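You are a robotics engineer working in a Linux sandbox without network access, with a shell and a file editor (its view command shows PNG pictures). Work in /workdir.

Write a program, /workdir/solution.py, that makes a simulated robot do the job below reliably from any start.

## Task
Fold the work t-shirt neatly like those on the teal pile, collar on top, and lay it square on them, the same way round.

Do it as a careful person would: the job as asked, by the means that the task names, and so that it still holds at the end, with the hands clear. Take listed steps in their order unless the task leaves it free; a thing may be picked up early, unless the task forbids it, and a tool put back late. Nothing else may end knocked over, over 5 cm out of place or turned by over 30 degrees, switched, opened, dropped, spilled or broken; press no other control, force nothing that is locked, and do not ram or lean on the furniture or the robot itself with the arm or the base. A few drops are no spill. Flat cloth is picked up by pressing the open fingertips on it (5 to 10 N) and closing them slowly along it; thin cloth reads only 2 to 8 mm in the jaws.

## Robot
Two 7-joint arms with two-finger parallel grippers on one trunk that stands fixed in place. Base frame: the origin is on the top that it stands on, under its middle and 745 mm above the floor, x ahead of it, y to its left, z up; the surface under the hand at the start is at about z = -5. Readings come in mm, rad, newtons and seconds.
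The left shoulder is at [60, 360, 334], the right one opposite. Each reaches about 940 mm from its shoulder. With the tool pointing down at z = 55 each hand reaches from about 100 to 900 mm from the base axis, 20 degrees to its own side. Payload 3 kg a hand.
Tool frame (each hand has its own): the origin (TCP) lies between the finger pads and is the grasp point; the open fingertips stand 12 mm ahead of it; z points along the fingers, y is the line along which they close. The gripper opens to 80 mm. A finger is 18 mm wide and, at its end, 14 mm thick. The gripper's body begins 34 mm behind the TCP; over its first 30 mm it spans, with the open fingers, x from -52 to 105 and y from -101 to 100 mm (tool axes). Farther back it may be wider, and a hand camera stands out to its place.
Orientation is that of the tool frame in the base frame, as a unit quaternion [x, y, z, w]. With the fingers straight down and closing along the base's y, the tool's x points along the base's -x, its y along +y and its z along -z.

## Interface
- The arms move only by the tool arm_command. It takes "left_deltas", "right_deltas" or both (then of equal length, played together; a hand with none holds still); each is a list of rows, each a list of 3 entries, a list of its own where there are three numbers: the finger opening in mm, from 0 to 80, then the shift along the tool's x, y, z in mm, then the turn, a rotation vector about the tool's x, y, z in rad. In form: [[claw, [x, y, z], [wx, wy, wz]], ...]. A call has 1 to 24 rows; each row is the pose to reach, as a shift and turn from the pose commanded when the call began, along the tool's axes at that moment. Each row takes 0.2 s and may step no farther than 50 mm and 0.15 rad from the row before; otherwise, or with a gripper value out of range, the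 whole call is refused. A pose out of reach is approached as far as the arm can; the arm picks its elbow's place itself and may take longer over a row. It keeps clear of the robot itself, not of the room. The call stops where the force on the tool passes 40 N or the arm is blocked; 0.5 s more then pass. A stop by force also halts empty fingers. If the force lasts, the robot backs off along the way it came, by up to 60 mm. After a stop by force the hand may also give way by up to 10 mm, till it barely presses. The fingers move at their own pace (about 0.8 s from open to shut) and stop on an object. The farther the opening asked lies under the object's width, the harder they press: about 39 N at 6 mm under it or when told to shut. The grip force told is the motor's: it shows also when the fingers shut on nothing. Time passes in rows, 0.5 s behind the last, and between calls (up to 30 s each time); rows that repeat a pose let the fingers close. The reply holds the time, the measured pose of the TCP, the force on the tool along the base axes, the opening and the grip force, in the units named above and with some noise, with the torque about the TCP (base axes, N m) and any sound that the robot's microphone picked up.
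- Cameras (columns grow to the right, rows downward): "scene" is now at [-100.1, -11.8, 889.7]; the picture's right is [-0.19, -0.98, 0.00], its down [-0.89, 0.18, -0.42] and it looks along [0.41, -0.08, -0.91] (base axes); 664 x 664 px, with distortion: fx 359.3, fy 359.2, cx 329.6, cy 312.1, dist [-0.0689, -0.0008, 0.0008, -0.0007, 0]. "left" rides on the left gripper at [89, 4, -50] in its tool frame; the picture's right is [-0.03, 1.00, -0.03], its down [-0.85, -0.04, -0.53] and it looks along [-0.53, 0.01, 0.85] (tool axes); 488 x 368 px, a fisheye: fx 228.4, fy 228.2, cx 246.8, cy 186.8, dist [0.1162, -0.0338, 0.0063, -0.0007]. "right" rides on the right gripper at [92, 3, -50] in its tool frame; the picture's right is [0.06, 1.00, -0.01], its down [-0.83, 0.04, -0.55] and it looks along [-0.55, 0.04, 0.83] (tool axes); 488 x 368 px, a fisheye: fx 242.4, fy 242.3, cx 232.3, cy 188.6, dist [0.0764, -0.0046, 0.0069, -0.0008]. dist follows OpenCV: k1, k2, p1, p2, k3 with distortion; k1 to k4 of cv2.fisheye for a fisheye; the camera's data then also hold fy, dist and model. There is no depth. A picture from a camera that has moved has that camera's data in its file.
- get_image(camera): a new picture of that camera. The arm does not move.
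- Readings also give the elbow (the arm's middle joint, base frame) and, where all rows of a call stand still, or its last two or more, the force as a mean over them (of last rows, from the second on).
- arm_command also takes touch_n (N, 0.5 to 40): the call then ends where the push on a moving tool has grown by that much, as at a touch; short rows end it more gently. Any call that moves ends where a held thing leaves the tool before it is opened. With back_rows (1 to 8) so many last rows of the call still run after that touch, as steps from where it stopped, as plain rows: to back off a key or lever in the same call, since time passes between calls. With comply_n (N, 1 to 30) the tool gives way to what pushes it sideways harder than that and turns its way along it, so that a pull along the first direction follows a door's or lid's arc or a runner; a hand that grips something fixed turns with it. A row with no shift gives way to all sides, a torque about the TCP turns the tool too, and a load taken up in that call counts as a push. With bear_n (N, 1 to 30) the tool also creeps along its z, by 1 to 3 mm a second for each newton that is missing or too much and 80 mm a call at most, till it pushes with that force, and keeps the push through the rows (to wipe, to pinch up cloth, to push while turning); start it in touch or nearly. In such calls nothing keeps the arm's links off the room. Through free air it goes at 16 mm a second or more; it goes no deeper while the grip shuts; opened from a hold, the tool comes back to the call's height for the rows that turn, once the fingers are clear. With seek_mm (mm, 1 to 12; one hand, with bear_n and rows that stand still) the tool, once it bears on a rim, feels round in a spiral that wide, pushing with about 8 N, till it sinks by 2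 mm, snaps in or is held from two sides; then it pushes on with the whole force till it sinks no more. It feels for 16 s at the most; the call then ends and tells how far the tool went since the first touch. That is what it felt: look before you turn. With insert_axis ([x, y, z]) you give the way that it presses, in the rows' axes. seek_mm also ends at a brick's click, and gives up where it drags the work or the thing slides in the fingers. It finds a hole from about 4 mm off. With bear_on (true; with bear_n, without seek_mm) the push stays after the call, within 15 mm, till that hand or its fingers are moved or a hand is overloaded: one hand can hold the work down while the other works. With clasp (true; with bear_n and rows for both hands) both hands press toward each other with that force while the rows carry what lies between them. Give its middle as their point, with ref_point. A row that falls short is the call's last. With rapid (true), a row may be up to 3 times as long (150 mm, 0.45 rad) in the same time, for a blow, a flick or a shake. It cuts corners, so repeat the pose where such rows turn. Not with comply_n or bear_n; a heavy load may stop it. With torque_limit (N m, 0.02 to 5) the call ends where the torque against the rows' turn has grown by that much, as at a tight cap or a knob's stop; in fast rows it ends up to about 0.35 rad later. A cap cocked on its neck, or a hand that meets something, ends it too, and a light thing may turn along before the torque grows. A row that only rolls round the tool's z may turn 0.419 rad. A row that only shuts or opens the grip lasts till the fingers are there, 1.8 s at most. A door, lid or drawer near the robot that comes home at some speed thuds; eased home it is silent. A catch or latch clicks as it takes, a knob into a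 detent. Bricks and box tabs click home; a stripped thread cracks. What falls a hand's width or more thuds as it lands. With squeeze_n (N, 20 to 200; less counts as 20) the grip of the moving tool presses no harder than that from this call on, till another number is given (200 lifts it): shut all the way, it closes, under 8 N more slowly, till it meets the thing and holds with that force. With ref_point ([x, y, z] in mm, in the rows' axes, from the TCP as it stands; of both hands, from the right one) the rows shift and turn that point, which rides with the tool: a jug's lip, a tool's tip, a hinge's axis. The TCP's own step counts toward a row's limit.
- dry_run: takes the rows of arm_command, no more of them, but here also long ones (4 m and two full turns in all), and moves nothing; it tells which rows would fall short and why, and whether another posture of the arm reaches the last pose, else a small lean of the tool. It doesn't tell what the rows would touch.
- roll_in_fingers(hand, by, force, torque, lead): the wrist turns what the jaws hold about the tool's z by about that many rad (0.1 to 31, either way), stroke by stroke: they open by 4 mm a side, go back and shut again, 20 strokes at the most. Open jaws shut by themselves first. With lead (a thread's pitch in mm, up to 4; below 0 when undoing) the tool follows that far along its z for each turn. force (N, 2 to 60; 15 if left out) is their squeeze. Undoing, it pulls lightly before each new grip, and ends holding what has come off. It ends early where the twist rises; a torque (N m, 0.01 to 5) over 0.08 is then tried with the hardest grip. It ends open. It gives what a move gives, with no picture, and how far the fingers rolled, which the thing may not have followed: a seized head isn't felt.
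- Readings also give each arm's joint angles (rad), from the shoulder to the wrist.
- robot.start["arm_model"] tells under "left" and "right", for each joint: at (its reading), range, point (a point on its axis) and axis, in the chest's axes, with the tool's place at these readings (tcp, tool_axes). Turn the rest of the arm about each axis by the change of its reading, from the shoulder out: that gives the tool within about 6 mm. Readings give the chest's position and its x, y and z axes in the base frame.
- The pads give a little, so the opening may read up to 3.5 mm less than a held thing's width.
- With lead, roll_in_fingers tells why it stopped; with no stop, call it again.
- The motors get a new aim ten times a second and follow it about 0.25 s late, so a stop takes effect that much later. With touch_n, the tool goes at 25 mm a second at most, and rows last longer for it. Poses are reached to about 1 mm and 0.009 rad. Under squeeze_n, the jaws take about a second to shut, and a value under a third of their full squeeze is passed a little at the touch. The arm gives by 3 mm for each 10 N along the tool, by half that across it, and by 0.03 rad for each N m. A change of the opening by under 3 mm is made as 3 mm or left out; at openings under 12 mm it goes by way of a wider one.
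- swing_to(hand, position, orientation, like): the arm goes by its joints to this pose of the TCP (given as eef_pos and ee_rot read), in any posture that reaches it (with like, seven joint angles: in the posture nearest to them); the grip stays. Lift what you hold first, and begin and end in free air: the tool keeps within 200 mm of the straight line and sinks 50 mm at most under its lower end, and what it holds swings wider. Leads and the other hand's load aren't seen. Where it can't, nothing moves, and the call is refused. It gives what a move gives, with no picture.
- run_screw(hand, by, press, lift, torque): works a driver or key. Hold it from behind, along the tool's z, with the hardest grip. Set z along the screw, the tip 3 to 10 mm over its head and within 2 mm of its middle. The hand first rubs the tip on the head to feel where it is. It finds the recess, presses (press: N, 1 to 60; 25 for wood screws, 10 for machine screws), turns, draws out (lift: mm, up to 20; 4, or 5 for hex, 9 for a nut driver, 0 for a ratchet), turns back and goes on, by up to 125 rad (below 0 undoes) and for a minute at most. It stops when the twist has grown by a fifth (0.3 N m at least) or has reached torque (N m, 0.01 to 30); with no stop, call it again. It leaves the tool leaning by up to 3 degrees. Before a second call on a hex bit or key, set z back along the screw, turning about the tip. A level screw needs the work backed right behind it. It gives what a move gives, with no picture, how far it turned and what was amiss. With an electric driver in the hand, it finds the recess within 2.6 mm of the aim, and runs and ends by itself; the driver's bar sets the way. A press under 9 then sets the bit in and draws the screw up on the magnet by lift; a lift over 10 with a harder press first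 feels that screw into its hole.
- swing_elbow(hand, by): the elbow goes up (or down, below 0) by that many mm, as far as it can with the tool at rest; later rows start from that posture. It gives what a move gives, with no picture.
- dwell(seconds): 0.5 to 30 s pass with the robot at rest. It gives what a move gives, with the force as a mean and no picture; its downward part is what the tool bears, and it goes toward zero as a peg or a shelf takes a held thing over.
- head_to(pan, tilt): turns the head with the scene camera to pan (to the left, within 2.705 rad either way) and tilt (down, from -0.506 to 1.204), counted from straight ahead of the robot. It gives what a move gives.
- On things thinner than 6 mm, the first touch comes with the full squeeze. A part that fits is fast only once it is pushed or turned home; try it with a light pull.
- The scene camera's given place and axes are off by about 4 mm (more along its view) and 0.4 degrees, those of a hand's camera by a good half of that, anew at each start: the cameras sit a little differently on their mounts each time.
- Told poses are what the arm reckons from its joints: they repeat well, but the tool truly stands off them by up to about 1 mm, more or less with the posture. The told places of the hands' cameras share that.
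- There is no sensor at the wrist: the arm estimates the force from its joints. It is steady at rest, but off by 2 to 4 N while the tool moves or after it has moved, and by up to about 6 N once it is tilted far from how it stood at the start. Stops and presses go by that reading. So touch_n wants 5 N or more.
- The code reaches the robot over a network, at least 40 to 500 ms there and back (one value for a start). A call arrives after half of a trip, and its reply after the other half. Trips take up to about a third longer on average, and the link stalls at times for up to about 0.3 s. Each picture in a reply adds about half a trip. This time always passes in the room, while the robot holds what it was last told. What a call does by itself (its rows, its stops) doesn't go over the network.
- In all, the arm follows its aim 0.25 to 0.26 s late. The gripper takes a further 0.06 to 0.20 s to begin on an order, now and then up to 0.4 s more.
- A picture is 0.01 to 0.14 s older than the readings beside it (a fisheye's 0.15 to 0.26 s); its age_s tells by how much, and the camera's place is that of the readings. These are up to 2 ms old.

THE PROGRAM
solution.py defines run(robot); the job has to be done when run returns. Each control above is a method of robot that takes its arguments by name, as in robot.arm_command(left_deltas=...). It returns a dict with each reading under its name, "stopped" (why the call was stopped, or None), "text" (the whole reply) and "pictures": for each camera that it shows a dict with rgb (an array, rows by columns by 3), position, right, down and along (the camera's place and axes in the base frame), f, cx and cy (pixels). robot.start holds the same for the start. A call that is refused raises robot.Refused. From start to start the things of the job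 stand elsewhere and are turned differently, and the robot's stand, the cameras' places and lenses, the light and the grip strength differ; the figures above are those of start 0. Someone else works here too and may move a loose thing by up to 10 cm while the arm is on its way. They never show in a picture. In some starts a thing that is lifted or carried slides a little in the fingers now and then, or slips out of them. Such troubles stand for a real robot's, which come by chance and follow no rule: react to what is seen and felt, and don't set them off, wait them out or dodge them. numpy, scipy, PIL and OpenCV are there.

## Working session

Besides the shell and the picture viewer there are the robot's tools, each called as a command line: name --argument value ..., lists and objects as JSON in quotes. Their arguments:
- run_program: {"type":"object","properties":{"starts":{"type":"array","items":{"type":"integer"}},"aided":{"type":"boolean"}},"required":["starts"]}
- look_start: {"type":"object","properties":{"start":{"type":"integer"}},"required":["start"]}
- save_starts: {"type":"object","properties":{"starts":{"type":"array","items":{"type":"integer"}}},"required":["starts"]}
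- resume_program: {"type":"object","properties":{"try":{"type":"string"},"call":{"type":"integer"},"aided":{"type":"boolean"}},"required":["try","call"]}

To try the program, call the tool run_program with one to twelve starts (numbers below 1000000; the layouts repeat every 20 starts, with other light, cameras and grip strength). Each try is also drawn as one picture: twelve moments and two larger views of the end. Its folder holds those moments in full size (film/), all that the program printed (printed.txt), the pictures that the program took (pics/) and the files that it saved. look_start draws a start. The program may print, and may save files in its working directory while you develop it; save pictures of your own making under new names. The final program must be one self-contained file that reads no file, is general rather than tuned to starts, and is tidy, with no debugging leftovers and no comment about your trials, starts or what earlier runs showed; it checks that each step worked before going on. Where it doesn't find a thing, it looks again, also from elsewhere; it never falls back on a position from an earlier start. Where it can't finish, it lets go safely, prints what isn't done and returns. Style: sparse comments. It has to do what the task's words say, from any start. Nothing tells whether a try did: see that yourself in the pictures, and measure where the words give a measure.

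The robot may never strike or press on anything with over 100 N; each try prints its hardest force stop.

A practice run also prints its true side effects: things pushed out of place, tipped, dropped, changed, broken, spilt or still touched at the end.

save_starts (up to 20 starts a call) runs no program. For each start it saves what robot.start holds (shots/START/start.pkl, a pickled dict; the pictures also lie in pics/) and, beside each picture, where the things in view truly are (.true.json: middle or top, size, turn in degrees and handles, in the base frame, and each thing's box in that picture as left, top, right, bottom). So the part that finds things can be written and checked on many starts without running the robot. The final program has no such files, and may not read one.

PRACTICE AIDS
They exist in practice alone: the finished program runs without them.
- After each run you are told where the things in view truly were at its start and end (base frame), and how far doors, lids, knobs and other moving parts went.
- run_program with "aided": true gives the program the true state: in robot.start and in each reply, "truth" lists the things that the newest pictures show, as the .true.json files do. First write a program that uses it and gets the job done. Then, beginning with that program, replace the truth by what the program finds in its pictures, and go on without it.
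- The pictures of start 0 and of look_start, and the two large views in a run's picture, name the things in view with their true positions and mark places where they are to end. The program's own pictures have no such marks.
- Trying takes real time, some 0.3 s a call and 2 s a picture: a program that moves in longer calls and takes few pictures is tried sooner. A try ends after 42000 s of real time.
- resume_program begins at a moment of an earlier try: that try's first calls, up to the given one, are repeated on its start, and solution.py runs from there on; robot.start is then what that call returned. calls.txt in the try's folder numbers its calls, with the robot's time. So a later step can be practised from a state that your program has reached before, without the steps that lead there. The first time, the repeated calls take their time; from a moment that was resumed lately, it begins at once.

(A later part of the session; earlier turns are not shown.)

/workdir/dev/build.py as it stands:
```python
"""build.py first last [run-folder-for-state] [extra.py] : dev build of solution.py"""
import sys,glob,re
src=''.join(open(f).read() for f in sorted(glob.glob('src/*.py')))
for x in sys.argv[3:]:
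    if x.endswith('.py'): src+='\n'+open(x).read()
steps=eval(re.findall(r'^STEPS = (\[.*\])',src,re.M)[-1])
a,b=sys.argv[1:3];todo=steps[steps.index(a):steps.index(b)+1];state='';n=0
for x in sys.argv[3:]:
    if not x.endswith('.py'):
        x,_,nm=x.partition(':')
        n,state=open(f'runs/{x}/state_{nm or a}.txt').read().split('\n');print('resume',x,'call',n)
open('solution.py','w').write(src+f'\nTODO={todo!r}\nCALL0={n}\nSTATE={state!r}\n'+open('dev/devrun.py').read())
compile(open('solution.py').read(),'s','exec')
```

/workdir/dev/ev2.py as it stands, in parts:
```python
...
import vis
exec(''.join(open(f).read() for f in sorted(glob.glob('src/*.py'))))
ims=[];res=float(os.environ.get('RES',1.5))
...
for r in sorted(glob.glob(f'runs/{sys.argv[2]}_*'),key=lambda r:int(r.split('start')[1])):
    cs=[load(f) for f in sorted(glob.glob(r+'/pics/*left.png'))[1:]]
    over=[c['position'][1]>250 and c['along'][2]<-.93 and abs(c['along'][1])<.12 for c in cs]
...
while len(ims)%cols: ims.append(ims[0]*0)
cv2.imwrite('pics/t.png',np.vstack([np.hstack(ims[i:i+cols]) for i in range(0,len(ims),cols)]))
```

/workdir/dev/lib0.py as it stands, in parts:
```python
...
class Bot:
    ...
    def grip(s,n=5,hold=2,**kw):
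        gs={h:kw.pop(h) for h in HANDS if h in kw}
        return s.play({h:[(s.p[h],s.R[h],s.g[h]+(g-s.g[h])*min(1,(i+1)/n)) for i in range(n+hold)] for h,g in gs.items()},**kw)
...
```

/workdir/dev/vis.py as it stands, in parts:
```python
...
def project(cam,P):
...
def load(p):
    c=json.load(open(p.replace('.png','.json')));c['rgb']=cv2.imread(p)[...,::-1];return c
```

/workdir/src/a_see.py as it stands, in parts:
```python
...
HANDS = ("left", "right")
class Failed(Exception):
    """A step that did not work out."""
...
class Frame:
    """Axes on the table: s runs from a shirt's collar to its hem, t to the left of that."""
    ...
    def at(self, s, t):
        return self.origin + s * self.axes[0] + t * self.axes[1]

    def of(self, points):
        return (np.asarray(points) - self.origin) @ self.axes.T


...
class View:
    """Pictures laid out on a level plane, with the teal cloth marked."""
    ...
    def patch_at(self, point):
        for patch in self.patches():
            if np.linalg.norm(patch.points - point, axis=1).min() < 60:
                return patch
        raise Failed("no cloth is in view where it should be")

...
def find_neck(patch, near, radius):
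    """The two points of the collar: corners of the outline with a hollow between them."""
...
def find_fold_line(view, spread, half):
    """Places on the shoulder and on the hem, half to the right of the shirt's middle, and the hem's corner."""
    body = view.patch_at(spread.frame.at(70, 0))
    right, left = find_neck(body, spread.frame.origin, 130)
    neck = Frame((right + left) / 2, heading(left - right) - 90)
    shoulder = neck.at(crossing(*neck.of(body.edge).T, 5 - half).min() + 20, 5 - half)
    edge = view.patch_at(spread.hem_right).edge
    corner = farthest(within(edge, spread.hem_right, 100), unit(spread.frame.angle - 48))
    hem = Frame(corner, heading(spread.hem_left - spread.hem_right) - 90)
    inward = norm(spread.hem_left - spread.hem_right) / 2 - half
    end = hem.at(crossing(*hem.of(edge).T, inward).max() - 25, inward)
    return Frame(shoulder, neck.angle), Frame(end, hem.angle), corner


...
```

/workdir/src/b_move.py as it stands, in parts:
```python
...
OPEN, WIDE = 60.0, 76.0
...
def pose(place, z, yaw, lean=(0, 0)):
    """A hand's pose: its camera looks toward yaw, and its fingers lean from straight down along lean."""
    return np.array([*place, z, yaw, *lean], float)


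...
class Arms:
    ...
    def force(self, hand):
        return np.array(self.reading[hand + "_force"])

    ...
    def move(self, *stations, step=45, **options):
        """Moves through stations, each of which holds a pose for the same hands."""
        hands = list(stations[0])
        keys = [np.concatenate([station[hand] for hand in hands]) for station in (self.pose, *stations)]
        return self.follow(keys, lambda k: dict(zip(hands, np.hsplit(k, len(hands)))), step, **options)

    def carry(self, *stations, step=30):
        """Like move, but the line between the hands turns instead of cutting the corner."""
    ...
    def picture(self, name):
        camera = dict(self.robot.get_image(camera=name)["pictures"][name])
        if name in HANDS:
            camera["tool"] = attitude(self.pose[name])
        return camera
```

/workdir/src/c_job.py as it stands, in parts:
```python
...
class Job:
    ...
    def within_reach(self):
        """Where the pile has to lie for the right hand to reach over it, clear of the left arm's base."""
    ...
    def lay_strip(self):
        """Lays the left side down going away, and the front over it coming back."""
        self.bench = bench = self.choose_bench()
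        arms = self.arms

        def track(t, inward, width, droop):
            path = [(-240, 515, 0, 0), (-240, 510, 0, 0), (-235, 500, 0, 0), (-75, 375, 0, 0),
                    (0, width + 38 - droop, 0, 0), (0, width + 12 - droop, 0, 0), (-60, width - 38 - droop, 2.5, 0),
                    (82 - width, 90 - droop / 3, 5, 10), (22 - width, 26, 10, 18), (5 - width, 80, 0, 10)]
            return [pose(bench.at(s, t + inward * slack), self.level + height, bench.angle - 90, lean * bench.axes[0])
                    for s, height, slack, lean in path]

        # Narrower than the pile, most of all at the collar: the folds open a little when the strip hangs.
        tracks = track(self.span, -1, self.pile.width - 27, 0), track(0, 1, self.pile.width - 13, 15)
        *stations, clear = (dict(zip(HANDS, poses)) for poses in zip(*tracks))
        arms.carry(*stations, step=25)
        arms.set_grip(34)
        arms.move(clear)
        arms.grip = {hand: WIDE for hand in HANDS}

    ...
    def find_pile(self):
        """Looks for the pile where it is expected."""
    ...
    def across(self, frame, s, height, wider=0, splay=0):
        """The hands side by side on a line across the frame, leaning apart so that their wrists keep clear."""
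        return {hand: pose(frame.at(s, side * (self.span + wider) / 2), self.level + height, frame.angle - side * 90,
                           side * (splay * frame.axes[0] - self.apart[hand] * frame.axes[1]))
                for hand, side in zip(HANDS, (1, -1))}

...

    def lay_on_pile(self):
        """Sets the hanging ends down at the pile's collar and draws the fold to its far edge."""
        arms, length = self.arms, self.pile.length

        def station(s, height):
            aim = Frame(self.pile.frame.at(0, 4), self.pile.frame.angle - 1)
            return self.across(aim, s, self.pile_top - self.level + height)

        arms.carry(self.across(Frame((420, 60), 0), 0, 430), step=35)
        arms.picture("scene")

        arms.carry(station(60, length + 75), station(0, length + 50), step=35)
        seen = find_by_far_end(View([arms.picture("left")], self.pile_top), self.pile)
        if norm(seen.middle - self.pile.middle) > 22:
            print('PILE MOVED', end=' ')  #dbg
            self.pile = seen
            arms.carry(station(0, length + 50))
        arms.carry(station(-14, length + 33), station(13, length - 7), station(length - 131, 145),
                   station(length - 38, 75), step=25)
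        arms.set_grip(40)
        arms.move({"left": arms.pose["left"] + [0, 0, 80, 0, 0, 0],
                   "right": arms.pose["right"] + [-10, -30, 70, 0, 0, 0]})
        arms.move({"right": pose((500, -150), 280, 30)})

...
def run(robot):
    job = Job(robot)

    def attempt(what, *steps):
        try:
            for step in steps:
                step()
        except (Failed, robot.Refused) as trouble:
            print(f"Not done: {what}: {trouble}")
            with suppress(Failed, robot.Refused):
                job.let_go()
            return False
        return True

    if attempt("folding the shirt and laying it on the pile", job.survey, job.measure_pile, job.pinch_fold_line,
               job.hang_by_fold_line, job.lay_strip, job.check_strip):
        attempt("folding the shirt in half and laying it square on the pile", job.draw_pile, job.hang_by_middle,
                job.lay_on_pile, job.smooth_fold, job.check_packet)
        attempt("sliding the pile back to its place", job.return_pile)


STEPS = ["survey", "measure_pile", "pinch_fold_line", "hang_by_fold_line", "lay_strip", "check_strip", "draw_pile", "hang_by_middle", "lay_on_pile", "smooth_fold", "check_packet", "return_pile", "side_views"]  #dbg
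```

run_program --starts '[117,57,75,58,79,74,44,49,56,53,68,71]' --aided true

```text
start 117: the program ran to its end; ended at 138 s after 72 calls; force stops 0; side effects: staff pile was pushed out of place; picture: runs/037_start117/film.png
truly, at the start (base frame, mm): work t-shirt middle [352.0, -32.0, 6.0], its own corners (two of the hem, then the upper outer ends) [[658.0, -139.0, -3.0], [534.0, 307.0, 9.0], [137.0, 228.0, 9.0], [343.0, -410.0, 2.0]], the middle of its top edge [140.0, -128.0, -3.0], 72% lying open
truly, at the end (base frame, mm): work t-shirt middle [368.0, 423.0, 49.0], its own corners (two of the hem, then the upper outer ends) [[280.0, 309.0, 38.0], [221.0, 480.0, 39.0], [294.0, 419.0, 44.0], [313.0, 404.0, 40.0]], the middle of its top edge [185.0, 370.0, 36.0], 30% lying open; folded work t-shirt middle [357.0, 421.0, 25.0], turned 107.0 degrees; folded work t-shirt middle [352.0, 420.0, 4.0], turned 104.0 degrees
PILE 28.0 349 272 LEAN 18 PINCH 3.8@36 4.1@30 STRIP [(-128, 129), (-136, 142), (-142, 144)] 4 OFF [ 0. 75.] OFF [ 3. -6.] APART 18 PINCH 6.2@32 6.2@30 BEYOND 25 [(83, 0.3)] END 71 138.1 wall 1301

start 57: the program ran to its end; ended at 166 s after 79 calls; force stops 0; side effects: staff pile was pushed out of place; picture: runs/037_start57/film.png
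truly, at the start (base frame, mm): work t-shirt middle [352.0, -32.0, 6.0], its own corners (two of the hem, then the upper outer ends) [[658.0, -139.0, -3.0], [534.0, 307.0, 9.0], [137.0, 228.0, 9.0], [343.0, -410.0, 2.0]], the middle of its top edge [140.0, -128.0, -3.0], 72% lying open
truly, at the end (base frame, mm): work t-shirt middle [374.0, 430.0, 47.0], its own corners (two of the hem, then the upper outer ends) [[261.0, 313.0, 43.0], [231.0, 448.0, 37.0], [300.0, 424.0, 43.0], [286.0, 414.0, 55.0]], the middle of its top edge [197.0, 379.0, 36.0], 29% lying open; folded work t-shirt middle [359.0, 423.0, 25.0], turned 107.0 degrees; folded work t-shirt middle [354.0, 422.0, 4.0], turned 104.0 degrees
PILE 26.0 350 273 LEAN 18 PINCH 4.0@9 4.6@9 STRIP [(-132, 130), (-134, 136), (-137, 131)] -4 OFF [ 0. 75.] OFF [ 5. 26.] OFF [ 7. -6.] APART 18 PINCH 7.1@26 8.0@26 BEYOND 15 [(76, 0.29)] END 78 165.1 wall 1440

start 75: the program ran to its end; ended at 141 s after 69 calls; force stops 0; side effects: staff pile was pushed out of place; picture: runs/037_start75/film.png
truly, at the start (base frame, mm): work t-shirt middle [426.0, 2.0, 4.0], its own corners (two of the hem, then the upper outer ends) [[728.0, -116.0, -4.0], [620.0, 334.0, 7.0], [222.0, 269.0, 8.0], [403.0, -376.0, 1.0]], the middle of its top edge [211.0, -86.0, -4.0], 72% lying open
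truly, at the end (base frame, mm): work t-shirt middle [359.0, 458.0, 46.0], its own corners (two of the hem, then the upper outer ends) [[240.0, 360.0, 38.0], [213.0, 503.0, 37.0], [298.0, 470.0, 38.0], [258.0, 468.0, 48.0]], the middle of its top edge [173.0, 428.0, 35.0], 30% lying open; folded work t-shirt middle [337.0, 455.0, 24.0], turned 102.0 degrees; folded work t-shirt middle [329.0, 464.0, 3.0], turned 99.0 degrees
PILE 27.0 352 273 LEAN 0 PINCH 4.0@32 4.0@32 STRIP [(-128, 124), (-133, 135), (-137, 138)] 6 OFF [-0. 80.] OFF [7. 0.] APART 18 PINCH 7.4@22 8.1@31 BEYOND 20 [(81, 0.3)] END 68 140.3 wall 1445

start 58: the program ran to its end; ended at 156 s after 70 calls; force stops 0; side effects: staff pile was pushed out of place; picture: runs/037_start58/film.png
truly, at the start (base frame, mm): work t-shirt middle [379.0, -8.0, 9.0], its own corners (two of the hem, then the upper outer ends) [[671.0, -148.0, 1.0], [596.0, 308.0, 12.0], [194.0, 273.0, 13.0], [328.0, -383.0, 5.0]], the middle of its top edge [157.0, -81.0, 1.0], 72% lying open; folded work t-shirt middle [338.0, 534.0, 28.0], turned 106.0 degrees; folded work t-shirt middle [334.0, 532.0, 8.0], turned 103.0 degrees
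truly, at the end (base frame, mm): work t-shirt middle [392.0, 405.0, 52.0], its own corners (two of the hem, then the upper outer ends) [[292.0, 262.0, 44.0], [229.0, 429.0, 47.0], [323.0, 396.0, 53.0], [309.0, 411.0, 67.0]], the middle of its top edge [225.0, 342.0, 40.0], 30% lying open; folded work t-shirt middle [379.0, 403.0, 28.0], turned 108.0 degrees; folded work t-shirt middle [374.0, 403.0, 8.0], turned 106.0 degrees
PILE 31.0 347 270 LEAN 0 PINCH 3.9@31 4.3@31 STRIP [(-128, 124), (-134, 137), (-142, 124)] -1 OFF [ -0. 130.] OFF [ 4. -7.] APART 18 PINCH 6.2@21 8.2@22 BEYOND 27 [(81, 0.3)] END 69 155.2 wall 1412

start 79: the program ran to its end; ended at 162 s after 76 calls; force stops 0; side effects: staff pile was pushed out of place; picture: runs/037_start79/film.png
truly, at the start (base frame, mm): work t-shirt middle [419.0, 41.0, 3.0], its own corners (two of the hem, then the upper outer ends) [[712.0, -97.0, -5.0], [635.0, 359.0, 6.0], [233.0, 321.0, 7.0], [370.0, -334.0, 0.0]], the middle of its top edge [198.0, -33.0, -5.0], 72% lying open; folded work t-shirt middle [407.0, 602.0, 23.0], turned 103.0 degrees; folded work t-shirt middle [402.0, 602.0, 2.0], turned 101.0 degrees
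truly, at the end (base frame, mm): work t-shirt middle [456.0, 407.0, 46.0], its own corners (two of the hem, then the upper outer ends) [[327.0, 316.0, 44.0], [333.0, 474.0, 41.0], [376.0, 420.0, 50.0], [355.0, 412.0, 59.0]], the middle of its top edge [271.0, 390.0, 34.0], 29% lying open; folded work t-shirt middle [444.0, 398.0, 23.0], turned 94.0 degrees; folded work t-shirt middle [438.0, 409.0, 2.0], turned 92.0 degrees
PILE 31.0 348 270 LEAN 0 PINCH 4.9@6 4.6@21 STRIP [(-129, 120), (-131, 128), (-135, 135)] -8 OFF [-20. 199.] OFF [-10. 151.] OFF [12. -7.] APART 18 PINCH 7.4@12 6.7@13 BEYOND 15 [(82, 0.29)] END 75 161.1 wall 1299

start 74: the program ran to its end; ended at 181 s after 75 calls; force stops 0; side effects: staff pile was pushed out of place; picture: runs/037_start74/film.png
truly, at the start (base frame, mm): work t-shirt middle [399.0, 30.0, 10.0], its own corners (two of the hem, then the upper outer ends) [[683.0, -124.0, 2.0], [632.0, 335.0, 13.0], [229.0, 320.0, 14.0], [329.0, -342.0, 7.0]], the middle of its top edge [174.0, -31.0, 2.0], 72% lying open; folded work t-shirt middle [354.0, 577.0, 29.0], turned 101.0 degrees; folded work t-shirt middle [348.0, 581.0, 9.0], turned 98.0 degrees
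truly, at the end (base frame, mm): work t-shirt middle [415.0, 419.0, 54.0], its own corners (two of the hem, then the upper outer ends) [[277.0, 298.0, 47.0], [273.0, 467.0, 48.0], [359.0, 424.0, 59.0], [326.0, 439.0, 64.0]], the middle of its top edge [242.0, 380.0, 41.0], 29% lying open; folded work t-shirt middle [396.0, 409.0, 29.0], turned 102.0 degrees; folded work t-shirt middle [391.0, 413.0, 9.0], turned 99.0 degrees
PILE 34.0 350 272 LEAN 0 PINCH 4.2@11 4.2@33 STRIP [(-133, 125), (-133, 135), (-138, 136)] -8 OFF [ -2. 165.] OFF [  4. 118.] OFF [13. -7.] APART 18 PINCH 7.5@27 6.6@20 BEYOND 19 [(79, 0.29)] END 74 179.9 wall 1485

start 44: the program ran to its end; ended at 155 s after 69 calls; force stops 0; side effects: staff pile was pushed out of place; picture: runs/037_start44/film.png
truly, at the start (base frame, mm): work t-shirt middle [389.0, -60.0, 1.0], its own corners (two of the hem, then the upper outer ends) [[634.0, -272.0, -8.0], [683.0, 188.0, 4.0], [286.0, 260.0, 4.0], [241.0, -408.0, -2.0]], the middle of its top edge [156.0, -71.0, -8.0], 72% lying open; folded work t-shirt middle [458.0, 510.0, 20.0], turned 86.0 degrees; folded work t-shirt middle [454.0, 513.0, 0.0], turned 84.0 degrees
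truly, at the end (base frame, mm): work t-shirt middle [478.0, 433.0, 45.0], its own corners (two of the hem, then the upper outer ends) [[351.0, 383.0, 37.0], [343.0, 496.0, 34.0], [412.0, 456.0, 38.0], [393.0, 468.0, 62.0]], the middle of its top edge [305.0, 462.0, 32.0], 28% lying open; folded work t-shirt middle [457.0, 435.0, 20.0], turned 85.0 degrees; folded work t-shirt middle [453.0, 442.0, 0.0], turned 82.0 degrees
PILE 21.0 350 272 LEAN 0 PINCH 3.6@27 3.9@39 STRIP [(-128, 123), (-133, 137), (-144, 136)] 0 OFF [-3. 80.] OFF [6. 5.] APART 22 PINCH 7.1@29 6.6@33 BEYOND 13 [(86, 0.28)] END 68 153.5 wall 1528

start 49: the program ran to its end; ended at 155 s after 69 calls; force stops 0; side effects: staff pile was pushed out of place; picture: runs/037_start49/film.png
truly, at the start (base frame, mm): work t-shirt middle [368.0, 1.0, 7.0], its own corners (two of the hem, then the upper outer ends) [[651.0, -155.0, -2.0], [603.0, 305.0, 10.0], [199.0, 292.0, 10.0], [295.0, -370.0, 3.0]], the middle of its top edge [143.0, -58.0, -2.0], 72% lying open; folded work t-shirt middle [385.0, 535.0, 26.0], turned 88.0 degrees; folded work t-shirt middle [380.0, 549.0, 6.0], turned 86.0 degrees
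truly, at the end (base frame, mm): work t-shirt middle [407.0, 466.0, 50.0], its own corners (two of the hem, then the upper outer ends) [[275.0, 410.0, 46.0], [275.0, 516.0, 44.0], [337.0, 474.0, 56.0], [324.0, 497.0, 60.0]], the middle of its top edge [224.0, 478.0, 38.0], 29% lying open; folded work t-shirt middle [387.0, 467.0, 26.0], turned 88.0 degrees; folded work t-shirt middle [382.0, 481.0, 6.0], turned 85.0 degrees
PILE 30.0 351 273 LEAN 0 PINCH 4.3@25 4.3@25 STRIP [(-129, 122), (-127, 134), (-137, 133)] 1 OFF [-2. 65.] OFF [ 6. -2.] APART 18 PINCH 6.2@34 7.0@35 BEYOND 17 [(80, 0.29)] END 68 153.6 wall 1440

start 56: the program ran to its end; ended at 142 s after 69 calls; force stops 0; side effects: staff pile was pushed out of place; picture: runs/037_start56/film.png
truly, at the start (base frame, mm): work t-shirt middle [436.0, -51.0, 3.0], its own corners (two of the hem, then the upper outer ends) [[698.0, -242.0, -6.0], [708.0, 220.0, 6.0], [306.0, 259.0, 6.0], [318.0, -411.0, -1.0]], the middle of its top edge [206.0, -82.0, -6.0], 72% lying open; folded work t-shirt middle [399.0, 540.0, 22.0], turned 87.0 degrees; folded work t-shirt middle [394.0, 548.0, 1.0], turned 85.0 degrees
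truly, at the end (base frame, mm): work t-shirt middle [420.0, 453.0, 44.0], its own corners (two of the hem, then the upper outer ends) [[269.0, 387.0, 43.0], [292.0, 543.0, 36.0], [357.0, 438.0, 39.0], [348.0, 490.0, 44.0]], the middle of its top edge [244.0, 480.0, 33.0], 28% lying open; folded work t-shirt middle [394.0, 450.0, 22.0], turned 85.0 degrees; folded work t-shirt middle [389.0, 460.0, 1.0], turned 83.0 degrees
PILE 18.0 349 272 LEAN 0 PINCH 3.8@34 4.0@33 STRIP [(-128, 117), (-129, 131), (-136, 130)] -7 OFF [-4. 85.] OFF [ 3. -6.] APART 18 PINCH 7.1@29 10.7@25 BEYOND 22 [(79, 0.28)] END 68 140.9 wall 1466

start 53: the program ran to its end; ended at 148 s after 69 calls; force stops 0; side effects: staff pile was pushed out of place; picture: runs/037_start53/film.png
truly, at the start (base frame, mm): work t-shirt middle [354.0, -3.0, 3.0], its own corners (two of the hem, then the upper outer ends) [[642.0, -150.0, -5.0], [580.0, 308.0, 6.0], [176.0, 283.0, 6.0], [293.0, -376.0, 0.0]], the middle of its top edge [130.0, -69.0, -5.0], 72% lying open; folded work t-shirt middle [371.0, 537.0, 22.0], turned 92.0 degrees; folded work t-shirt middle [365.0, 547.0, 2.0], turned 89.0 degrees
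truly, at the end (base frame, mm): work t-shirt middle [394.0, 458.0, 45.0], its own corners (two of the hem, then the upper outer ends) [[258.0, 383.0, 43.0], [259.0, 526.0, 36.0], [323.0, 484.0, 37.0], [294.0, 477.0, 50.0]], the middle of its top edge [209.0, 450.0, 34.0], 28% lying open; folded work t-shirt middle [376.0, 456.0, 22.0], turned 92.0 degrees; folded work t-shirt middle [370.0, 466.0, 2.0], turned 89.0 degrees
PILE 24.0 348 271 LEAN 0 PINCH 3.4@28 4.2@25 STRIP [(-124, 121), (-130, 125), (-139, 134)] 0 OFF [-2. 80.] OFF [ 5. -1.] APART 18 PINCH 6.5@30 6.5@29 BEYOND 17 [(78, 0.28)] END 68 147.4 wall 1403

start 68: the program ran to its end; ended at 152 s after 70 calls; force stops 0; side effects: staff pile was pushed out of place; picture: runs/037_start68/film.png
truly, at the start (base frame, mm): work t-shirt middle [375.0, -32.0, 2.0], its own corners (two of the hem, then the upper outer ends) [[650.0, -204.0, -6.0], [628.0, 258.0, 5.0], [224.0, 269.0, 6.0], [282.0, -398.0, -1.0]], the middle of its top edge [147.0, -78.0, -6.0], 72% lying open; folded work t-shirt middle [552.0, 496.0, 21.0], turned 85.0 degrees; folded work t-shirt middle [546.0, 503.0, 1.0], turned 82.0 degrees
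truly, at the end (base frame, mm): work t-shirt middle [544.0, 364.0, 47.0], its own corners (two of the hem, then the upper outer ends) [[396.0, 305.0, 38.0], [421.0, 445.0, 37.0], [484.0, 390.0, 44.0], [477.0, 418.0, 60.0]], the middle of its top edge [373.0, 391.0, 34.0], 27% lying open; folded work t-shirt middle [531.0, 364.0, 21.0], turned 80.0 degrees; folded work t-shirt middle [528.0, 377.0, 1.0], turned 78.0 degrees
PILE 30.0 349 271 LEAN 0 PINCH 4.3@5 4.0@21 STRIP [(-130, 116), (-130, 132), (-135, 133)] -7 OFF [ -8. 125.] OFF [ 1. -8.] APART 22 PINCH 7.9@19 7.0@14 BEYOND 13 [(87, 0.27)] END 69 151.6 wall 1406

start 71: the program ran to its end; ended at 141 s after 69 calls; force stops 0; side effects: staff pile was pushed out of place; picture: runs/037_start71/film.png
truly, at the start (base frame, mm): work t-shirt middle [353.0, 11.0, 7.0], its own corners (two of the hem, then the upper outer ends) [[615.0, -180.0, -1.0], [625.0, 283.0, 10.0], [223.0, 321.0, 11.0], [235.0, -348.0, 4.0]], the middle of its top edge [122.0, -20.0, -1.0], 72% lying open; folded work t-shirt middle [459.0, 531.0, 26.0], turned 85.0 degrees; folded work t-shirt middle [454.0, 540.0, 6.0], turned 83.0 degrees
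truly, at the end (base frame, mm): work t-shirt middle [461.0, 429.0, 50.0], its own corners (two of the hem, then the upper outer ends) [[319.0, 389.0, 39.0], [329.0, 500.0, 40.0], [395.0, 439.0, 48.0], [379.0, 466.0, 51.0]], the middle of its top edge [283.0, 454.0, 38.0], 27% lying open; folded work t-shirt middle [448.0, 429.0, 26.0], turned 82.0 degrees; folded work t-shirt middle [444.0, 440.0, 6.0], turned 80.0 degrees
PILE 32.0 349 272 LEAN 0 PINCH 4.0@33 3.6@40 STRIP [(-135, 119), (-127, 129), (-136, 127)] -6 OFF [-5. 95.] OFF [ 4. -9.] APART 18 PINCH 7.3@31 7.5@30 BEYOND 16 [(82, 0.27)] END 68 140.5 wall 1358
```

```bash
cd /workdir && cat > dev/hang.py <<'E'
import sys,glob,os;sys.path[:0]=['dev']
import vis
exec(''.join(open(f).read() for f in sorted(glob.glob('src/*.py'))))
ims=[];res=1.5
for r in sorted(glob.glob(f'runs/{sys.argv[1]}_*'),key=lambda r:int(r.split('start')[1])):
    d=eval(open(r+'/state_check_packet.txt').read().split('\n')[1]);P=d['pile'];F=P.frame;m=P.length/2;z=d['level']+50
    c=vis.load(sorted(glob.glob(r+'/pics/*left.png'))[-1]);h=vis.load(sorted(glob.glob(r+'/pics/*scene.png'))[-1])
    S,T=np.meshgrid(np.arange(385,-35,-res),np.arange(180,-180,-res),indexing='ij');W=F.origin+S[...,None]*F.axes[0]+T[...,None]*F.axes[1]
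    u,v,_=project(c,np.dstack([W,0*S+z]));im=cv2.remap(np.ascontiguousarray(c['rgb'][...,::-1]),u,v,cv2.INTER_CUBIC)
    px=lambda s,t:(int((180-t)/res),int((385-s)/res));cv2.rectangle(im,px(m+186,143),px(m-186,-143),(0,0,255),1);cv2.putText(im,r[9:],(3,12),0,.45,(0,0,0))
    Z,Y=np.meshgrid(np.arange(330,-60,-2*res),60+np.arange(180,-180,-res),indexing='ij')
    u,v,_=project(h,np.dstack([0*Z+395,Y,Z+d['level']]));i2=cv2.remap(np.ascontiguousarray(h['rgb'][...,::-1]),u,v,cv2.INTER_CUBIC);i2[:,120]=(0,0,255)
    ims.append(np.vstack([im,i2]))
    p=View([c],z).patch_at(F.at(m,0));s,t=F.of(p.outline).T;nk=F.of(find_neck(p,F.origin,130))
    try:
        q=View([h],d['level']+80).patch_at(np.array([450,60]));hk=np.array(find_neck(q,np.array([400,60]),150))-[420,60];a,b=(q.outline-[420,60]).T;lo=a<hk[:,0].mean()+45
        hs=f'hang t {hk[:,1].mean():.0f} s {hk[:,0].round()} sh {b[lo].min():.0f} {b[lo].max():.0f}'
    except Failed as e: hs='none'
    print(r[14:],f'neck {nk[:,1].mean():.0f} tips',nk[:,0].round(),'sides',round(t[s<150].min()),round(t[s<150].max()),round(t[s>280].min()),round(t[s>280].max()),'end',round(s.max()),'|',hs)
while len(ims)%6: ims.append(ims[0]*0)
cv2.imwrite('pics/t.png',np.vstack([np.hstack(ims[i:i+6]) for i in range(0,len(ims),6)]))
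E
python dev/hang.py 037
```

```text
44 neck 10 tips [1. 2.] sides -147 142 -139 136 end 361 | hang t 16 s [-24. -18.] sh -150 140
49 neck 5 tips [-8. -8.] sides -143 146 -136 134 end 368 | hang t -15 s [-24. -16.] sh -124 158
53 neck -2 tips [ -8. -13.] sides -142 136 -129 135 end 365 | hang t -21 s [-24. -18.] sh -124 132
56 neck 17 tips [ 2. 10.] sides -139 153 -132 135 end 367 | hang t 2 s [-32. -38.] sh -142 146
57 neck 3 tips [ -9. -14.] sides -146 146 -137 136 end 358 | hang t -3 s [-24. -26.] sh -144 150
58 neck -14 tips [ -2. -10.] sides -162 149 -139 138 end 358 | hang t -22 s [-32. -36.] sh -130 136
68 neck 1 tips [ -9. -13.] sides -142 138 -137 135 end 357 | hang t -22 s [-52. -52.] sh -124 432
71 neck 2 tips [ -9. -16.] sides -140 137 -130 133 end 356 | hang t -15 s [-34. -46.] sh -124 146
74 neck 0 tips [-3. -3.] sides -151 156 -136 146 end 365 | hang t -22 s [-36. -30.] sh -132 140
75 neck 6 tips [-13.  -9.] sides -155 141 -141 135 end 372 | hang t -14 s [-36. -20.] sh -138 146
79 neck 3 tips [-16. -15.] sides -142 151 -130 141 end 364 | hang t -18 s [-40. -66.] sh -124 444
117 neck 1 tips [-18. -22.] sides -147 151 -150 134 end 360 | hang t -17 s [-42. -50.] sh -134 158
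```

View /workdir/pics/t.png

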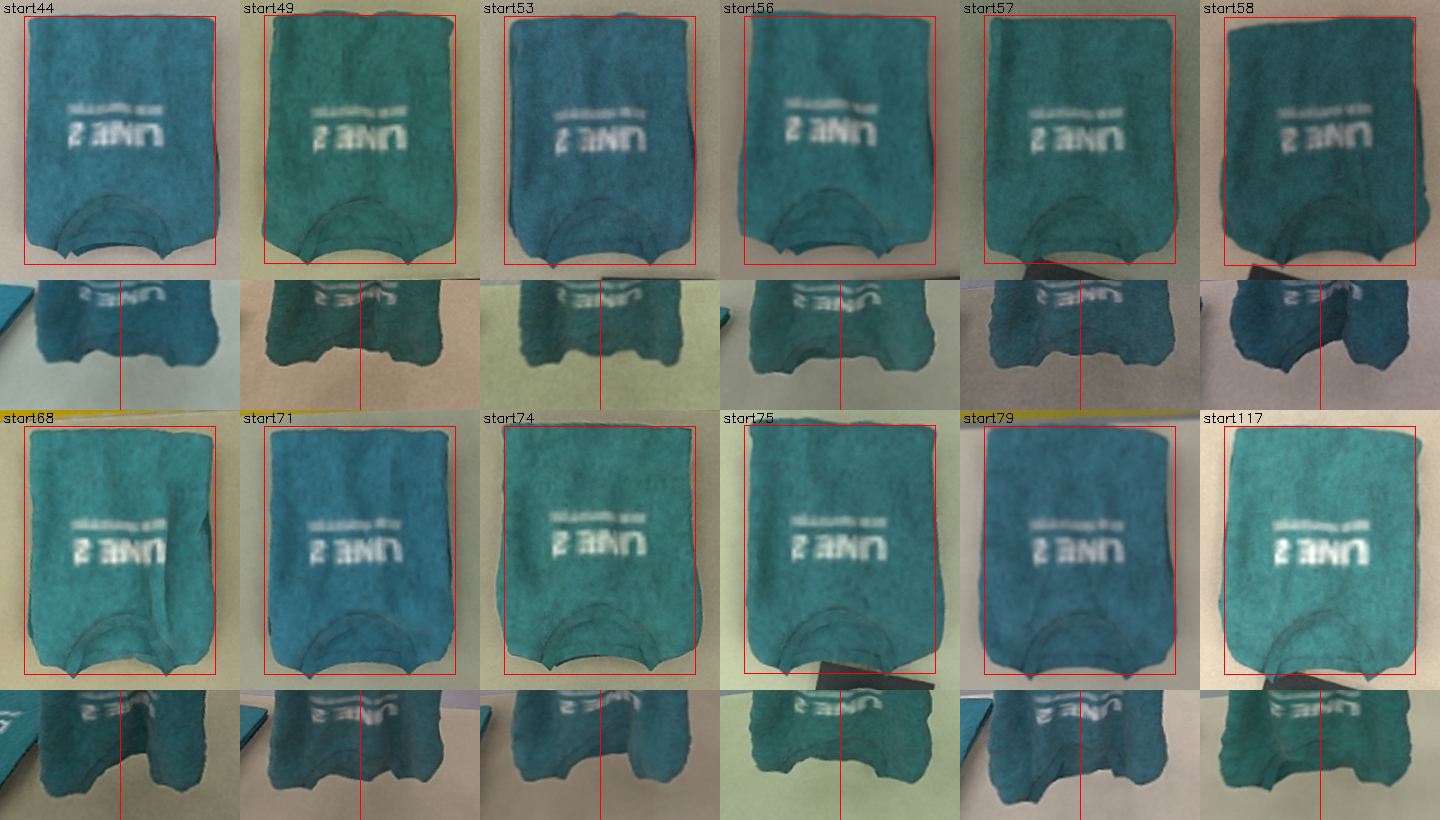

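```bash
cd /workdir && cat > dev/x_hang.py <<'E'
def hang(self):
    arms=self.arms;F=Frame((420,60),0);a0=dict(self.apart)
    for wider,fl,fr,tw,dz in VARS:
        self.apart={'left':a0['left']-fl,'right':a0['right']-fr};st=self.across(F,0,430,wider=wider)
        st['left'][3]+=tw;st['right'][3]-=tw;st['right'][2]+=dz
        try: arms.carry(st,st,st,st,st,step=35)
        except Failed as e: print(e)
        arms.picture('scene');print(((arms.force('left')-arms.force('right'))[1]/2).round(1),[arms.reading[h+'_opening'] for h in HANDS],end=' ')
VARS=[(0,0,0,0,0),(0,0,8,0,0),(0,0,0,0,0),(8,0,0,0,0),(0,0,0,10,0),(0,0,0,-10,0),(0,0,0,0,0),(8,5,12,0,0),(16,0,0,0,0),(0,0,0,0,0)]
Job.hang=hang
STEPS = ["hang"]
E
cat > /tmp/h.py <<'E'
import sys,glob,os;sys.path[:0]=['dev']
import vis
exec(open('src/a_see.py').read());ims=[]
for r in sorted(glob.glob('runs/*'))[-int(sys.argv[1]):]:
  for f in sorted(glob.glob(r+'/pics/*scene.png'))[-int(sys.argv[2]):]:
    h=vis.load(f);Z,Y=np.meshgrid(np.arange(450,-40,-2.5),60+np.arange(190,-190,-1.5),indexing='ij')
    u,v,_=project(h,np.dstack([0*Z+400,Y,Z]));ims.append(cv2.convertScaleAbs(cv2.remap(np.ascontiguousarray(h['rgb'][...,::-1]),u,v,cv2.INTER_CUBIC),alpha=1.5))
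while len(ims)%5: ims.append(ims[0]*0)
cv2.imwrite('pics/t.png',np.vstack([np.hstack(ims[i:i+5]) for i in range(0,len(ims),5)]))
E
python dev/build.py hang hang 037_start68:lay_on_pile dev/x_hang.py; head -qn1 runs/037_start{58,68}/state_{hang_by_middle,lay_on_pile}.txt
```

```text
resume 037_start68 call 53
42
53
42
53
```

resume_program --try "037_start68" --call 53 --aided true

```text
start 68: the program ran to its end; ended at 137 s after 21 calls; force stops 0; side effects: staff pile was pushed out of place; staff tee is still touched; picture: runs/038_start68/film.png
truly, at the start (base frame, mm): work t-shirt middle [375.0, -32.0, 2.0], its own corners (two of the hem, then the upper outer ends) [[650.0, -204.0, -6.0], [628.0, 258.0, 5.0], [224.0, 269.0, 6.0], [282.0, -398.0, -1.0]], the middle of its top edge [147.0, -78.0, -6.0], 72% lying open; folded work t-shirt middle [552.0, 496.0, 21.0], turned 85.0 degrees; folded work t-shirt middle [546.0, 503.0, 1.0], turned 82.0 degrees
truly, at the end (base frame, mm): work t-shirt middle [420.0, 61.0, 264.0], its own corners (two of the hem, then the upper outer ends) [[424.0, -17.0, 87.0], [418.0, 107.0, 101.0], [444.0, 72.0, 189.0], [408.0, 85.0, 193.0]], the middle of its top edge [426.0, 57.0, 93.0], 7% lying open
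-1.9 [7.4, 6.5] -1.9 [7.4, 6.5] -1.9 [7.4, 6.5] -4.2 [7.4, 6.5] -1.8 [7.4, 6.5] -0.1 [7.4, 6.5] -0.2 [7.4, 6.5] -4.2 [7.4, 6.5] -7.6 [7.4, 6.5] -0.2 [7.4, 6.5] [(446, 0.07)] END 73 136.6 wall 365
```

```bash
cd /workdir && python /tmp/h.py 1 10
```

```text
(no output)
```

View /workdir/pics/t.png

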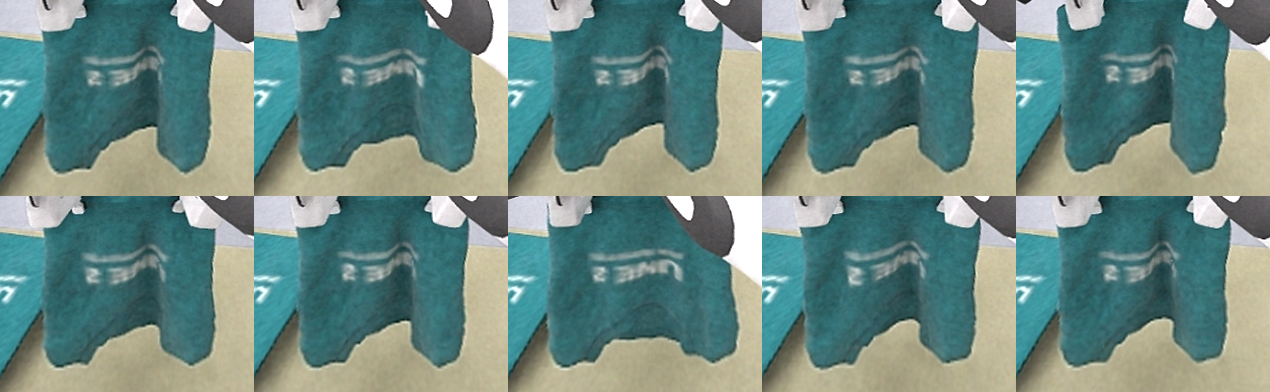

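```bash
cd /workdir && python - <<'E'
s=open('src/c_job.py').read()
s=s.replace('''        arms.carry(self.across(Frame((420, 60), 0), 0, 430), step=35)
        arms.picture("scene")
''','')
s=s.replace('''    def lay_on_pile(self):''','''    def open_pleats(self):
        """Shows the shirt to the head, and rolls each hand outward by as much as it hangs too narrow under it."""
        arms, ahead = self.arms, Frame((420, 20), 0)
        arms.carry(self.across(ahead, 0, 430), step=35)
        self.robot.dwell(seconds=0.5)
        view = View([arms.picture("scene")], self.level + 80)
        s, t = ahead.of(view.GRID[view.cloth]).T
        ends = t[(np.abs(s + 25) < 50) & (np.abs(t) < 175)]
        if not len(ends):
            raise Failed("the shirt does not hang down from the hands")
        for hand, reach, most in (("left", ends.max(), 5), ("right", -ends.min(), 9)):
            self.apart[hand] -= np.clip((self.pile.width / 2 + 8 - reach) / 2.2, 0, most)
        print('HANG', ends.min(), ends.max(), end=' ')  #dbg
        arms.carry(self.across(ahead, 0, 430))
        arms.picture("scene")  #dbg

    def lay_on_pile(self):''')
s=s.replace("job.lay_on_pile, job.smooth","job.open_pleats, job.lay_on_pile, job.smooth").replace('"lay_on_pile", "smooth','"open_pleats", "lay_on_pile", "smooth')
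open('src/c_job.py','w').write(s)
s=open('dev/hang.py').read().replace(',60+np',',20+np').replace(',60]',',20]');open('dev/hang.py','w').write(s)
E
python dev/build.py open_pleats check_packet 037_start68:lay_on_pile
```

```text
resume 037_start68 call 53
```

resume_program --try "037_start68" --call 53 --aided true

```text
start 68: the program ran to its end; ended at 155 s after 20 calls; force stops 0; side effects: staff pile was pushed out of place; picture: runs/039_start68/film.png
truly, at the start (base frame, mm): work t-shirt middle [375.0, -32.0, 2.0], its own corners (two of the hem, then the upper outer ends) [[650.0, -204.0, -6.0], [628.0, 258.0, 5.0], [224.0, 269.0, 6.0], [282.0, -398.0, -1.0]], the middle of its top edge [147.0, -78.0, -6.0], 72% lying open; folded work t-shirt middle [552.0, 496.0, 21.0], turned 85.0 degrees; folded work t-shirt middle [546.0, 503.0, 1.0], turned 82.0 degrees
truly, at the end (base frame, mm): work t-shirt middle [545.0, 364.0, 45.0], its own corners (two of the hem, then the upper outer ends) [[379.0, 299.0, 35.0], [420.0, 457.0, 38.0], [484.0, 392.0, 39.0], [475.0, 411.0, 49.0]], the middle of its top edge [370.0, 391.0, 33.0], 28% lying open; folded work t-shirt middle [531.0, 364.0, 21.0], turned 80.0 degrees; folded work t-shirt middle [528.0, 377.0, 1.0], turned 78.0 degrees
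HANG -134.0 130.0 BEYOND 16 [(79, 0.28)] END 72 154.3 wall 325
```

```bash
cd /workdir && python dev/build.py open_pleats check_packet 037_start58:lay_on_pile
```

```text
resume 037_start58 call 53
```

resume_program --try "037_start58" --call 53 --aided true

```text
start 58: the program ran to its end; ended at 160 s after 20 calls; force stops 0; side effects: staff pile was pushed out of place; picture: runs/040_start58/film.png
truly, at the start (base frame, mm): work t-shirt middle [379.0, -8.0, 9.0], its own corners (two of the hem, then the upper outer ends) [[671.0, -148.0, 1.0], [596.0, 308.0, 12.0], [194.0, 273.0, 13.0], [328.0, -383.0, 5.0]], the middle of its top edge [157.0, -81.0, 1.0], 72% lying open; folded work t-shirt middle [338.0, 534.0, 28.0], turned 106.0 degrees; folded work t-shirt middle [334.0, 532.0, 8.0], turned 103.0 degrees
truly, at the end (base frame, mm): work t-shirt middle [391.0, 405.0, 52.0], its own corners (two of the hem, then the upper outer ends) [[293.0, 261.0, 45.0], [235.0, 427.0, 47.0], [318.0, 394.0, 47.0], [309.0, 411.0, 63.0]], the middle of its top edge [225.0, 344.0, 40.0], 30% lying open; folded work t-shirt middle [379.0, 403.0, 28.0], turned 108.0 degrees; folded work t-shirt middle [374.0, 403.0, 8.0], turned 106.0 degrees
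HANG -138.0 140.0 BEYOND 27 [(88, 0.3)] END 72 158.6 wall 415
```

```bash
cd /workdir && mkdir -p /tmp/l && ln -sfn $PWD/runs/039_start68 runs/x39_start68 && ln -sfn $PWD/runs/040_start58 runs/x39_start58 && python dev/hang.py x39; rm runs/x39_*; python -c "
import cv2;im=cv2.imread('pics/t.png');cv2.imwrite('pics/t.png',im[:,:480])"
```

```text
58 neck -14 tips [-4. -8.] sides -162 150 -141 138 end 357 | hang t -27 s [-32. -36.] sh -140 140
68 neck -4 tips [ -6. -11.] sides -153 141 -138 138 end 358 | hang t -23 s [-48. -32.] sh -140 472
```

View /workdir/pics/t.png

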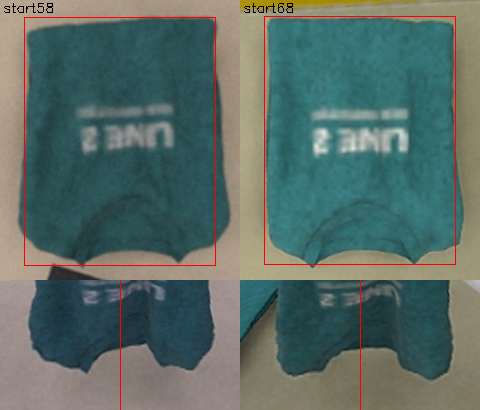

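```bash
cd /workdir && sed -i 's/self.pile.width - 27, 0), track(0, 1, self.pile.width - 13, 15)/self.pile.width - 39, 0), track(0, 1, self.pile.width - 15, 15)/' src/c_job.py && sed -i 's/5 - half/9 - half/g' src/a_see.py && for s in 57 74 79; do grep -A8 '^\[draw_pile' runs/037_start$s/log.txt | grep -B1 stopped | cut -d'|' -f1,2 | cut -c1-220; grep -o "'level':[-0-9.]*" runs/037_start$s/state_draw_pile.txt; done
cat > dev/x_push2.py <<'E'
def push(self):
    arms=self.arms;self.find_pile();pile=self.pile;goal=self.within_reach();side=-1
    def station(frame, gap, height=0):
        return {"left": pose(frame.at(pile.length / 2, -side * (pile.width / 2 + 20 + gap)), self.level + 20.5 + height, frame.angle - side * 90, 27 * side * frame.axes[1])}
    arms.grip["left"] = WIDE
    arms.move(station(pile.frame, 35, 170), station(pile.frame, 35, 80));arms.move(station(pile.frame, 35, 4), station(pile.frame, 20), step=15, touch_n=15)
    a,b=station(pile.frame,0)['left'],station(goal.frame,-2)['left']
    for k in np.linspace(0,.7,15):
        hit=arms.move({'left':a+k*(b-a)},step=15,touch_n=20);r=arms.reading
        print(r['left_eef_pos'][2],r['left_force'],r['stopped'] if hit else '',end=';')
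Job.push=push
STEPS = ["push"]
E
python dev/build.py push push 037_start79:draw_pile dev/x_push2.py
```

```text
41 arm  t 70.8  | l [289.2, 670.3, 16.0] F[1.1, 3.1, 0.7] o75.6 g0.0 q[1.1, -0.6, -2.3, 2.5, -0.3, 0.6, 0.9] 
42 arm  t 74.6 stopped in row 7 (left hand): the force on the tool changed  | l [304.0, 608.5, 19.0] F[0.2, -1.8, 1.8] o75.6 g0.0 q[1.2, -0.6, -2.3, 2.6, -0.3, 0.5, 1.0] 
'level':-5.449999999999999
37 arm  t 77.3  | l [317.1, 755.4, 21.1] F[-0.3, -1.4, -0.5] o76.5 g0.0 q[-0.3, 0.8, -0.8, 2.1, 1.0, 1.1, 0.0] 
38 arm  t 81.5 stopped in row 7 (left hand): the force on the tool changed  | l [331.4, 688.8, 24.2] F[-1.3, -1.0, 0.0] o76.5 g0.0 q[-0.1, 0.7, -0.8, 2.3, 1.0, 1.0, 0.0] 
'level':-2.1000000000000014
38 arm  t 69.7  | l [368.8, 778.2, 13.5] F[-1.4, 1.3, 1.0] o76.0 g0.0 q[1.2, -1.1, -2.2, 2.0, -0.7, 1.0, 1.2] 
39 arm  t 73.4 stopped in row 6 (left hand): the force on the tool changed  | l [385.8, 715.2, 17.4] F[0.4, 2.1, 0.6] o76.0 g0.0 q[1.2, -1.0, -2.2, 2.1, -0.7, 0.9, 1.2] 
'level':-8.6
resume 037_start79 call 34
```

resume_program --try "037_start79" --call 34 --aided true

```text
start 79: the program ran to its end; ended at 85 s after 20 calls; force stops 0; side effects: staff pile was pushed out of place; staff pile is still touched; picture: runs/041_start79/film.png
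truly, at the start (base frame, mm): work t-shirt middle [419.0, 41.0, 3.0], its own corners (two of the hem, then the upper outer ends) [[712.0, -97.0, -5.0], [635.0, 359.0, 6.0], [233.0, 321.0, 7.0], [370.0, -334.0, 0.0]], the middle of its top edge [198.0, -33.0, -5.0], 72% lying open; folded work t-shirt middle [407.0, 602.0, 23.0], turned 103.0 degrees; folded work t-shirt middle [402.0, 602.0, 2.0], turned 101.0 degrees
truly, at the end (base frame, mm): work t-shirt middle [486.0, -109.0, -2.0], its own corners (two of the hem, then the upper outer ends) [[466.0, -419.0, -61.0], [588.0, -403.0, -58.0], [410.0, 22.0, -6.0], [527.0, 67.0, -2.0]], the middle of its top edge [451.0, 193.0, -5.0], 48% lying open; folded work t-shirt middle [423.0, 478.0, 2.0], turned 96.0 degrees; folded work t-shirt middle [430.0, 470.0, 23.0], turned 98.0 degrees
14.2 [-1.9, 1.5, 2.7] ;14.8 [-0.9, 2.1, 4.6] ;15.7 [-2.0, 5.6, 7.7] ;16.7 [-2.9, 5.2, 9.1] ;17.3 [-4.3, 5.6, 10.4] ;17.6 [-1.0, 6.2, 12.6] ;18.0 [-2.0, 5.7, 11.5] ;18.8 [-2.4, 7.7, 14.3] ;19.0 [-3.5, 8.4, 14.7] ;19.2 [-6.4, 7.5, 16.8] ;19.4 [-3.9, 8.7, 16.0] ;19.6 [-2.2, 9.0, 15.2] ;19.9 [-1.8, 9.8, 18.5] ;20.1 [-3.3, 9.3, 20.8] ;20.4 [-3.0, 10.5, 20.4] ;[(29, 0.48)] END 53 85.2 wall 34
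```

```bash
cd /workdir && python - <<'E'
s=open('dev/x_push2.py').read()
s=s.replace("    a,b=station","""    for h in (0,-2,-4,-6,-8):
        arms.move(station(pile.frame,20,h));r=self.robot.dwell(seconds=.5);print(h,r['left_eef_pos'][2],r['left_force'][2],end='; ')
        if r['left_force'][2]>7: break
    print();arms.move(station(pile.frame,20,-4.5))
    a,b=station""").replace("station(pile.frame,0)","station(pile.frame,0,-4.5)").replace("station(goal.frame,-2)","station(goal.frame,-2,-4.5)").replace("0,.7,15","0,1,10")
open('dev/x_push2.py','w').write(s)
E
python dev/build.py push push 037_start79:draw_pile dev/x_push2.py; sed -n 135,147p dev/old_job_028.py
```

```text
resume 037_start79 call 34
    def slide_pile(self, pile, goal):
        """Pushes the lowest shirt by its side with both fingertips, which also steer it."""
        arms = self.arms
        side = np.sign(pile.frame.of(goal.middle)[1])

        def station(frame, gap, height=0):
            return {"left": pose(frame.at(pile.length / 2, -side * (pile.width / 2 + 20 + gap)),
                                 self.level + 17.5 + height, frame.angle - side * 90, 30 * side * frame.axes[1])}

        arms.grip["left"] = WIDE
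        arms.move(*(station(pile.frame, 35, height) for height in (170, 50, 15, 4)))
        arms.move(station(pile.frame, 20), station(pile.frame, 0), station(goal.frame, 0), step=14)
        arms.move(station(goal.frame, 30, 10), station(goal.frame, 35, 170))
```

resume_program --try "037_start79" --call 34 --aided true

```text
start 79: the program ran to its end; ended at 95 s after 26 calls; force stops 0; side effects: staff pile was pushed out of place; picture: runs/042_start79/film.png
truly, at the start (base frame, mm): work t-shirt middle [419.0, 41.0, 3.0], its own corners (two of the hem, then the upper outer ends) [[712.0, -97.0, -5.0], [635.0, 359.0, 6.0], [233.0, 321.0, 7.0], [370.0, -334.0, 0.0]], the middle of its top edge [198.0, -33.0, -5.0], 72% lying open; folded work t-shirt middle [407.0, 602.0, 23.0], turned 103.0 degrees; folded work t-shirt middle [402.0, 602.0, 2.0], turned 101.0 degrees
truly, at the end (base frame, mm): work t-shirt middle [486.0, -109.0, -2.0], its own corners (two of the hem, then the upper outer ends) [[466.0, -419.0, -61.0], [588.0, -403.0, -58.0], [410.0, 22.0, -6.0], [527.0, 67.0, -2.0]], the middle of its top edge [451.0, 193.0, -5.0], 48% lying open; folded work t-shirt middle [426.0, 410.0, 2.0], turned 92.0 degrees; folded work t-shirt middle [432.0, 399.0, 23.0], turned 94.0 degrees
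0 13.7 0.7; -2 11.6 2.4; -4 9.7 2.0; -6 8.3 4.2; -8 8.3 8.0; 
9.4 [-2.3, 2.7, 2.7] ;9.5 [-0.8, 1.5, 0.9] ;8.6 [-0.1, 1.8, 1.1] ;8.8 [-1.0, 1.1, 1.3] ;8.9 [-0.9, 1.6, 2.0] ;8.9 [-0.2, 1.8, 1.7] ;9.2 [-0.4, 3.3, 1.4] ;8.9 [-0.5, 3.1, 1.0] ;9.1 [0.5, 2.9, 1.0] ;9.0 [-1.1, 2.3, -0.6] ;[(29, 0.48)] END 59 94.7 wall 34
```

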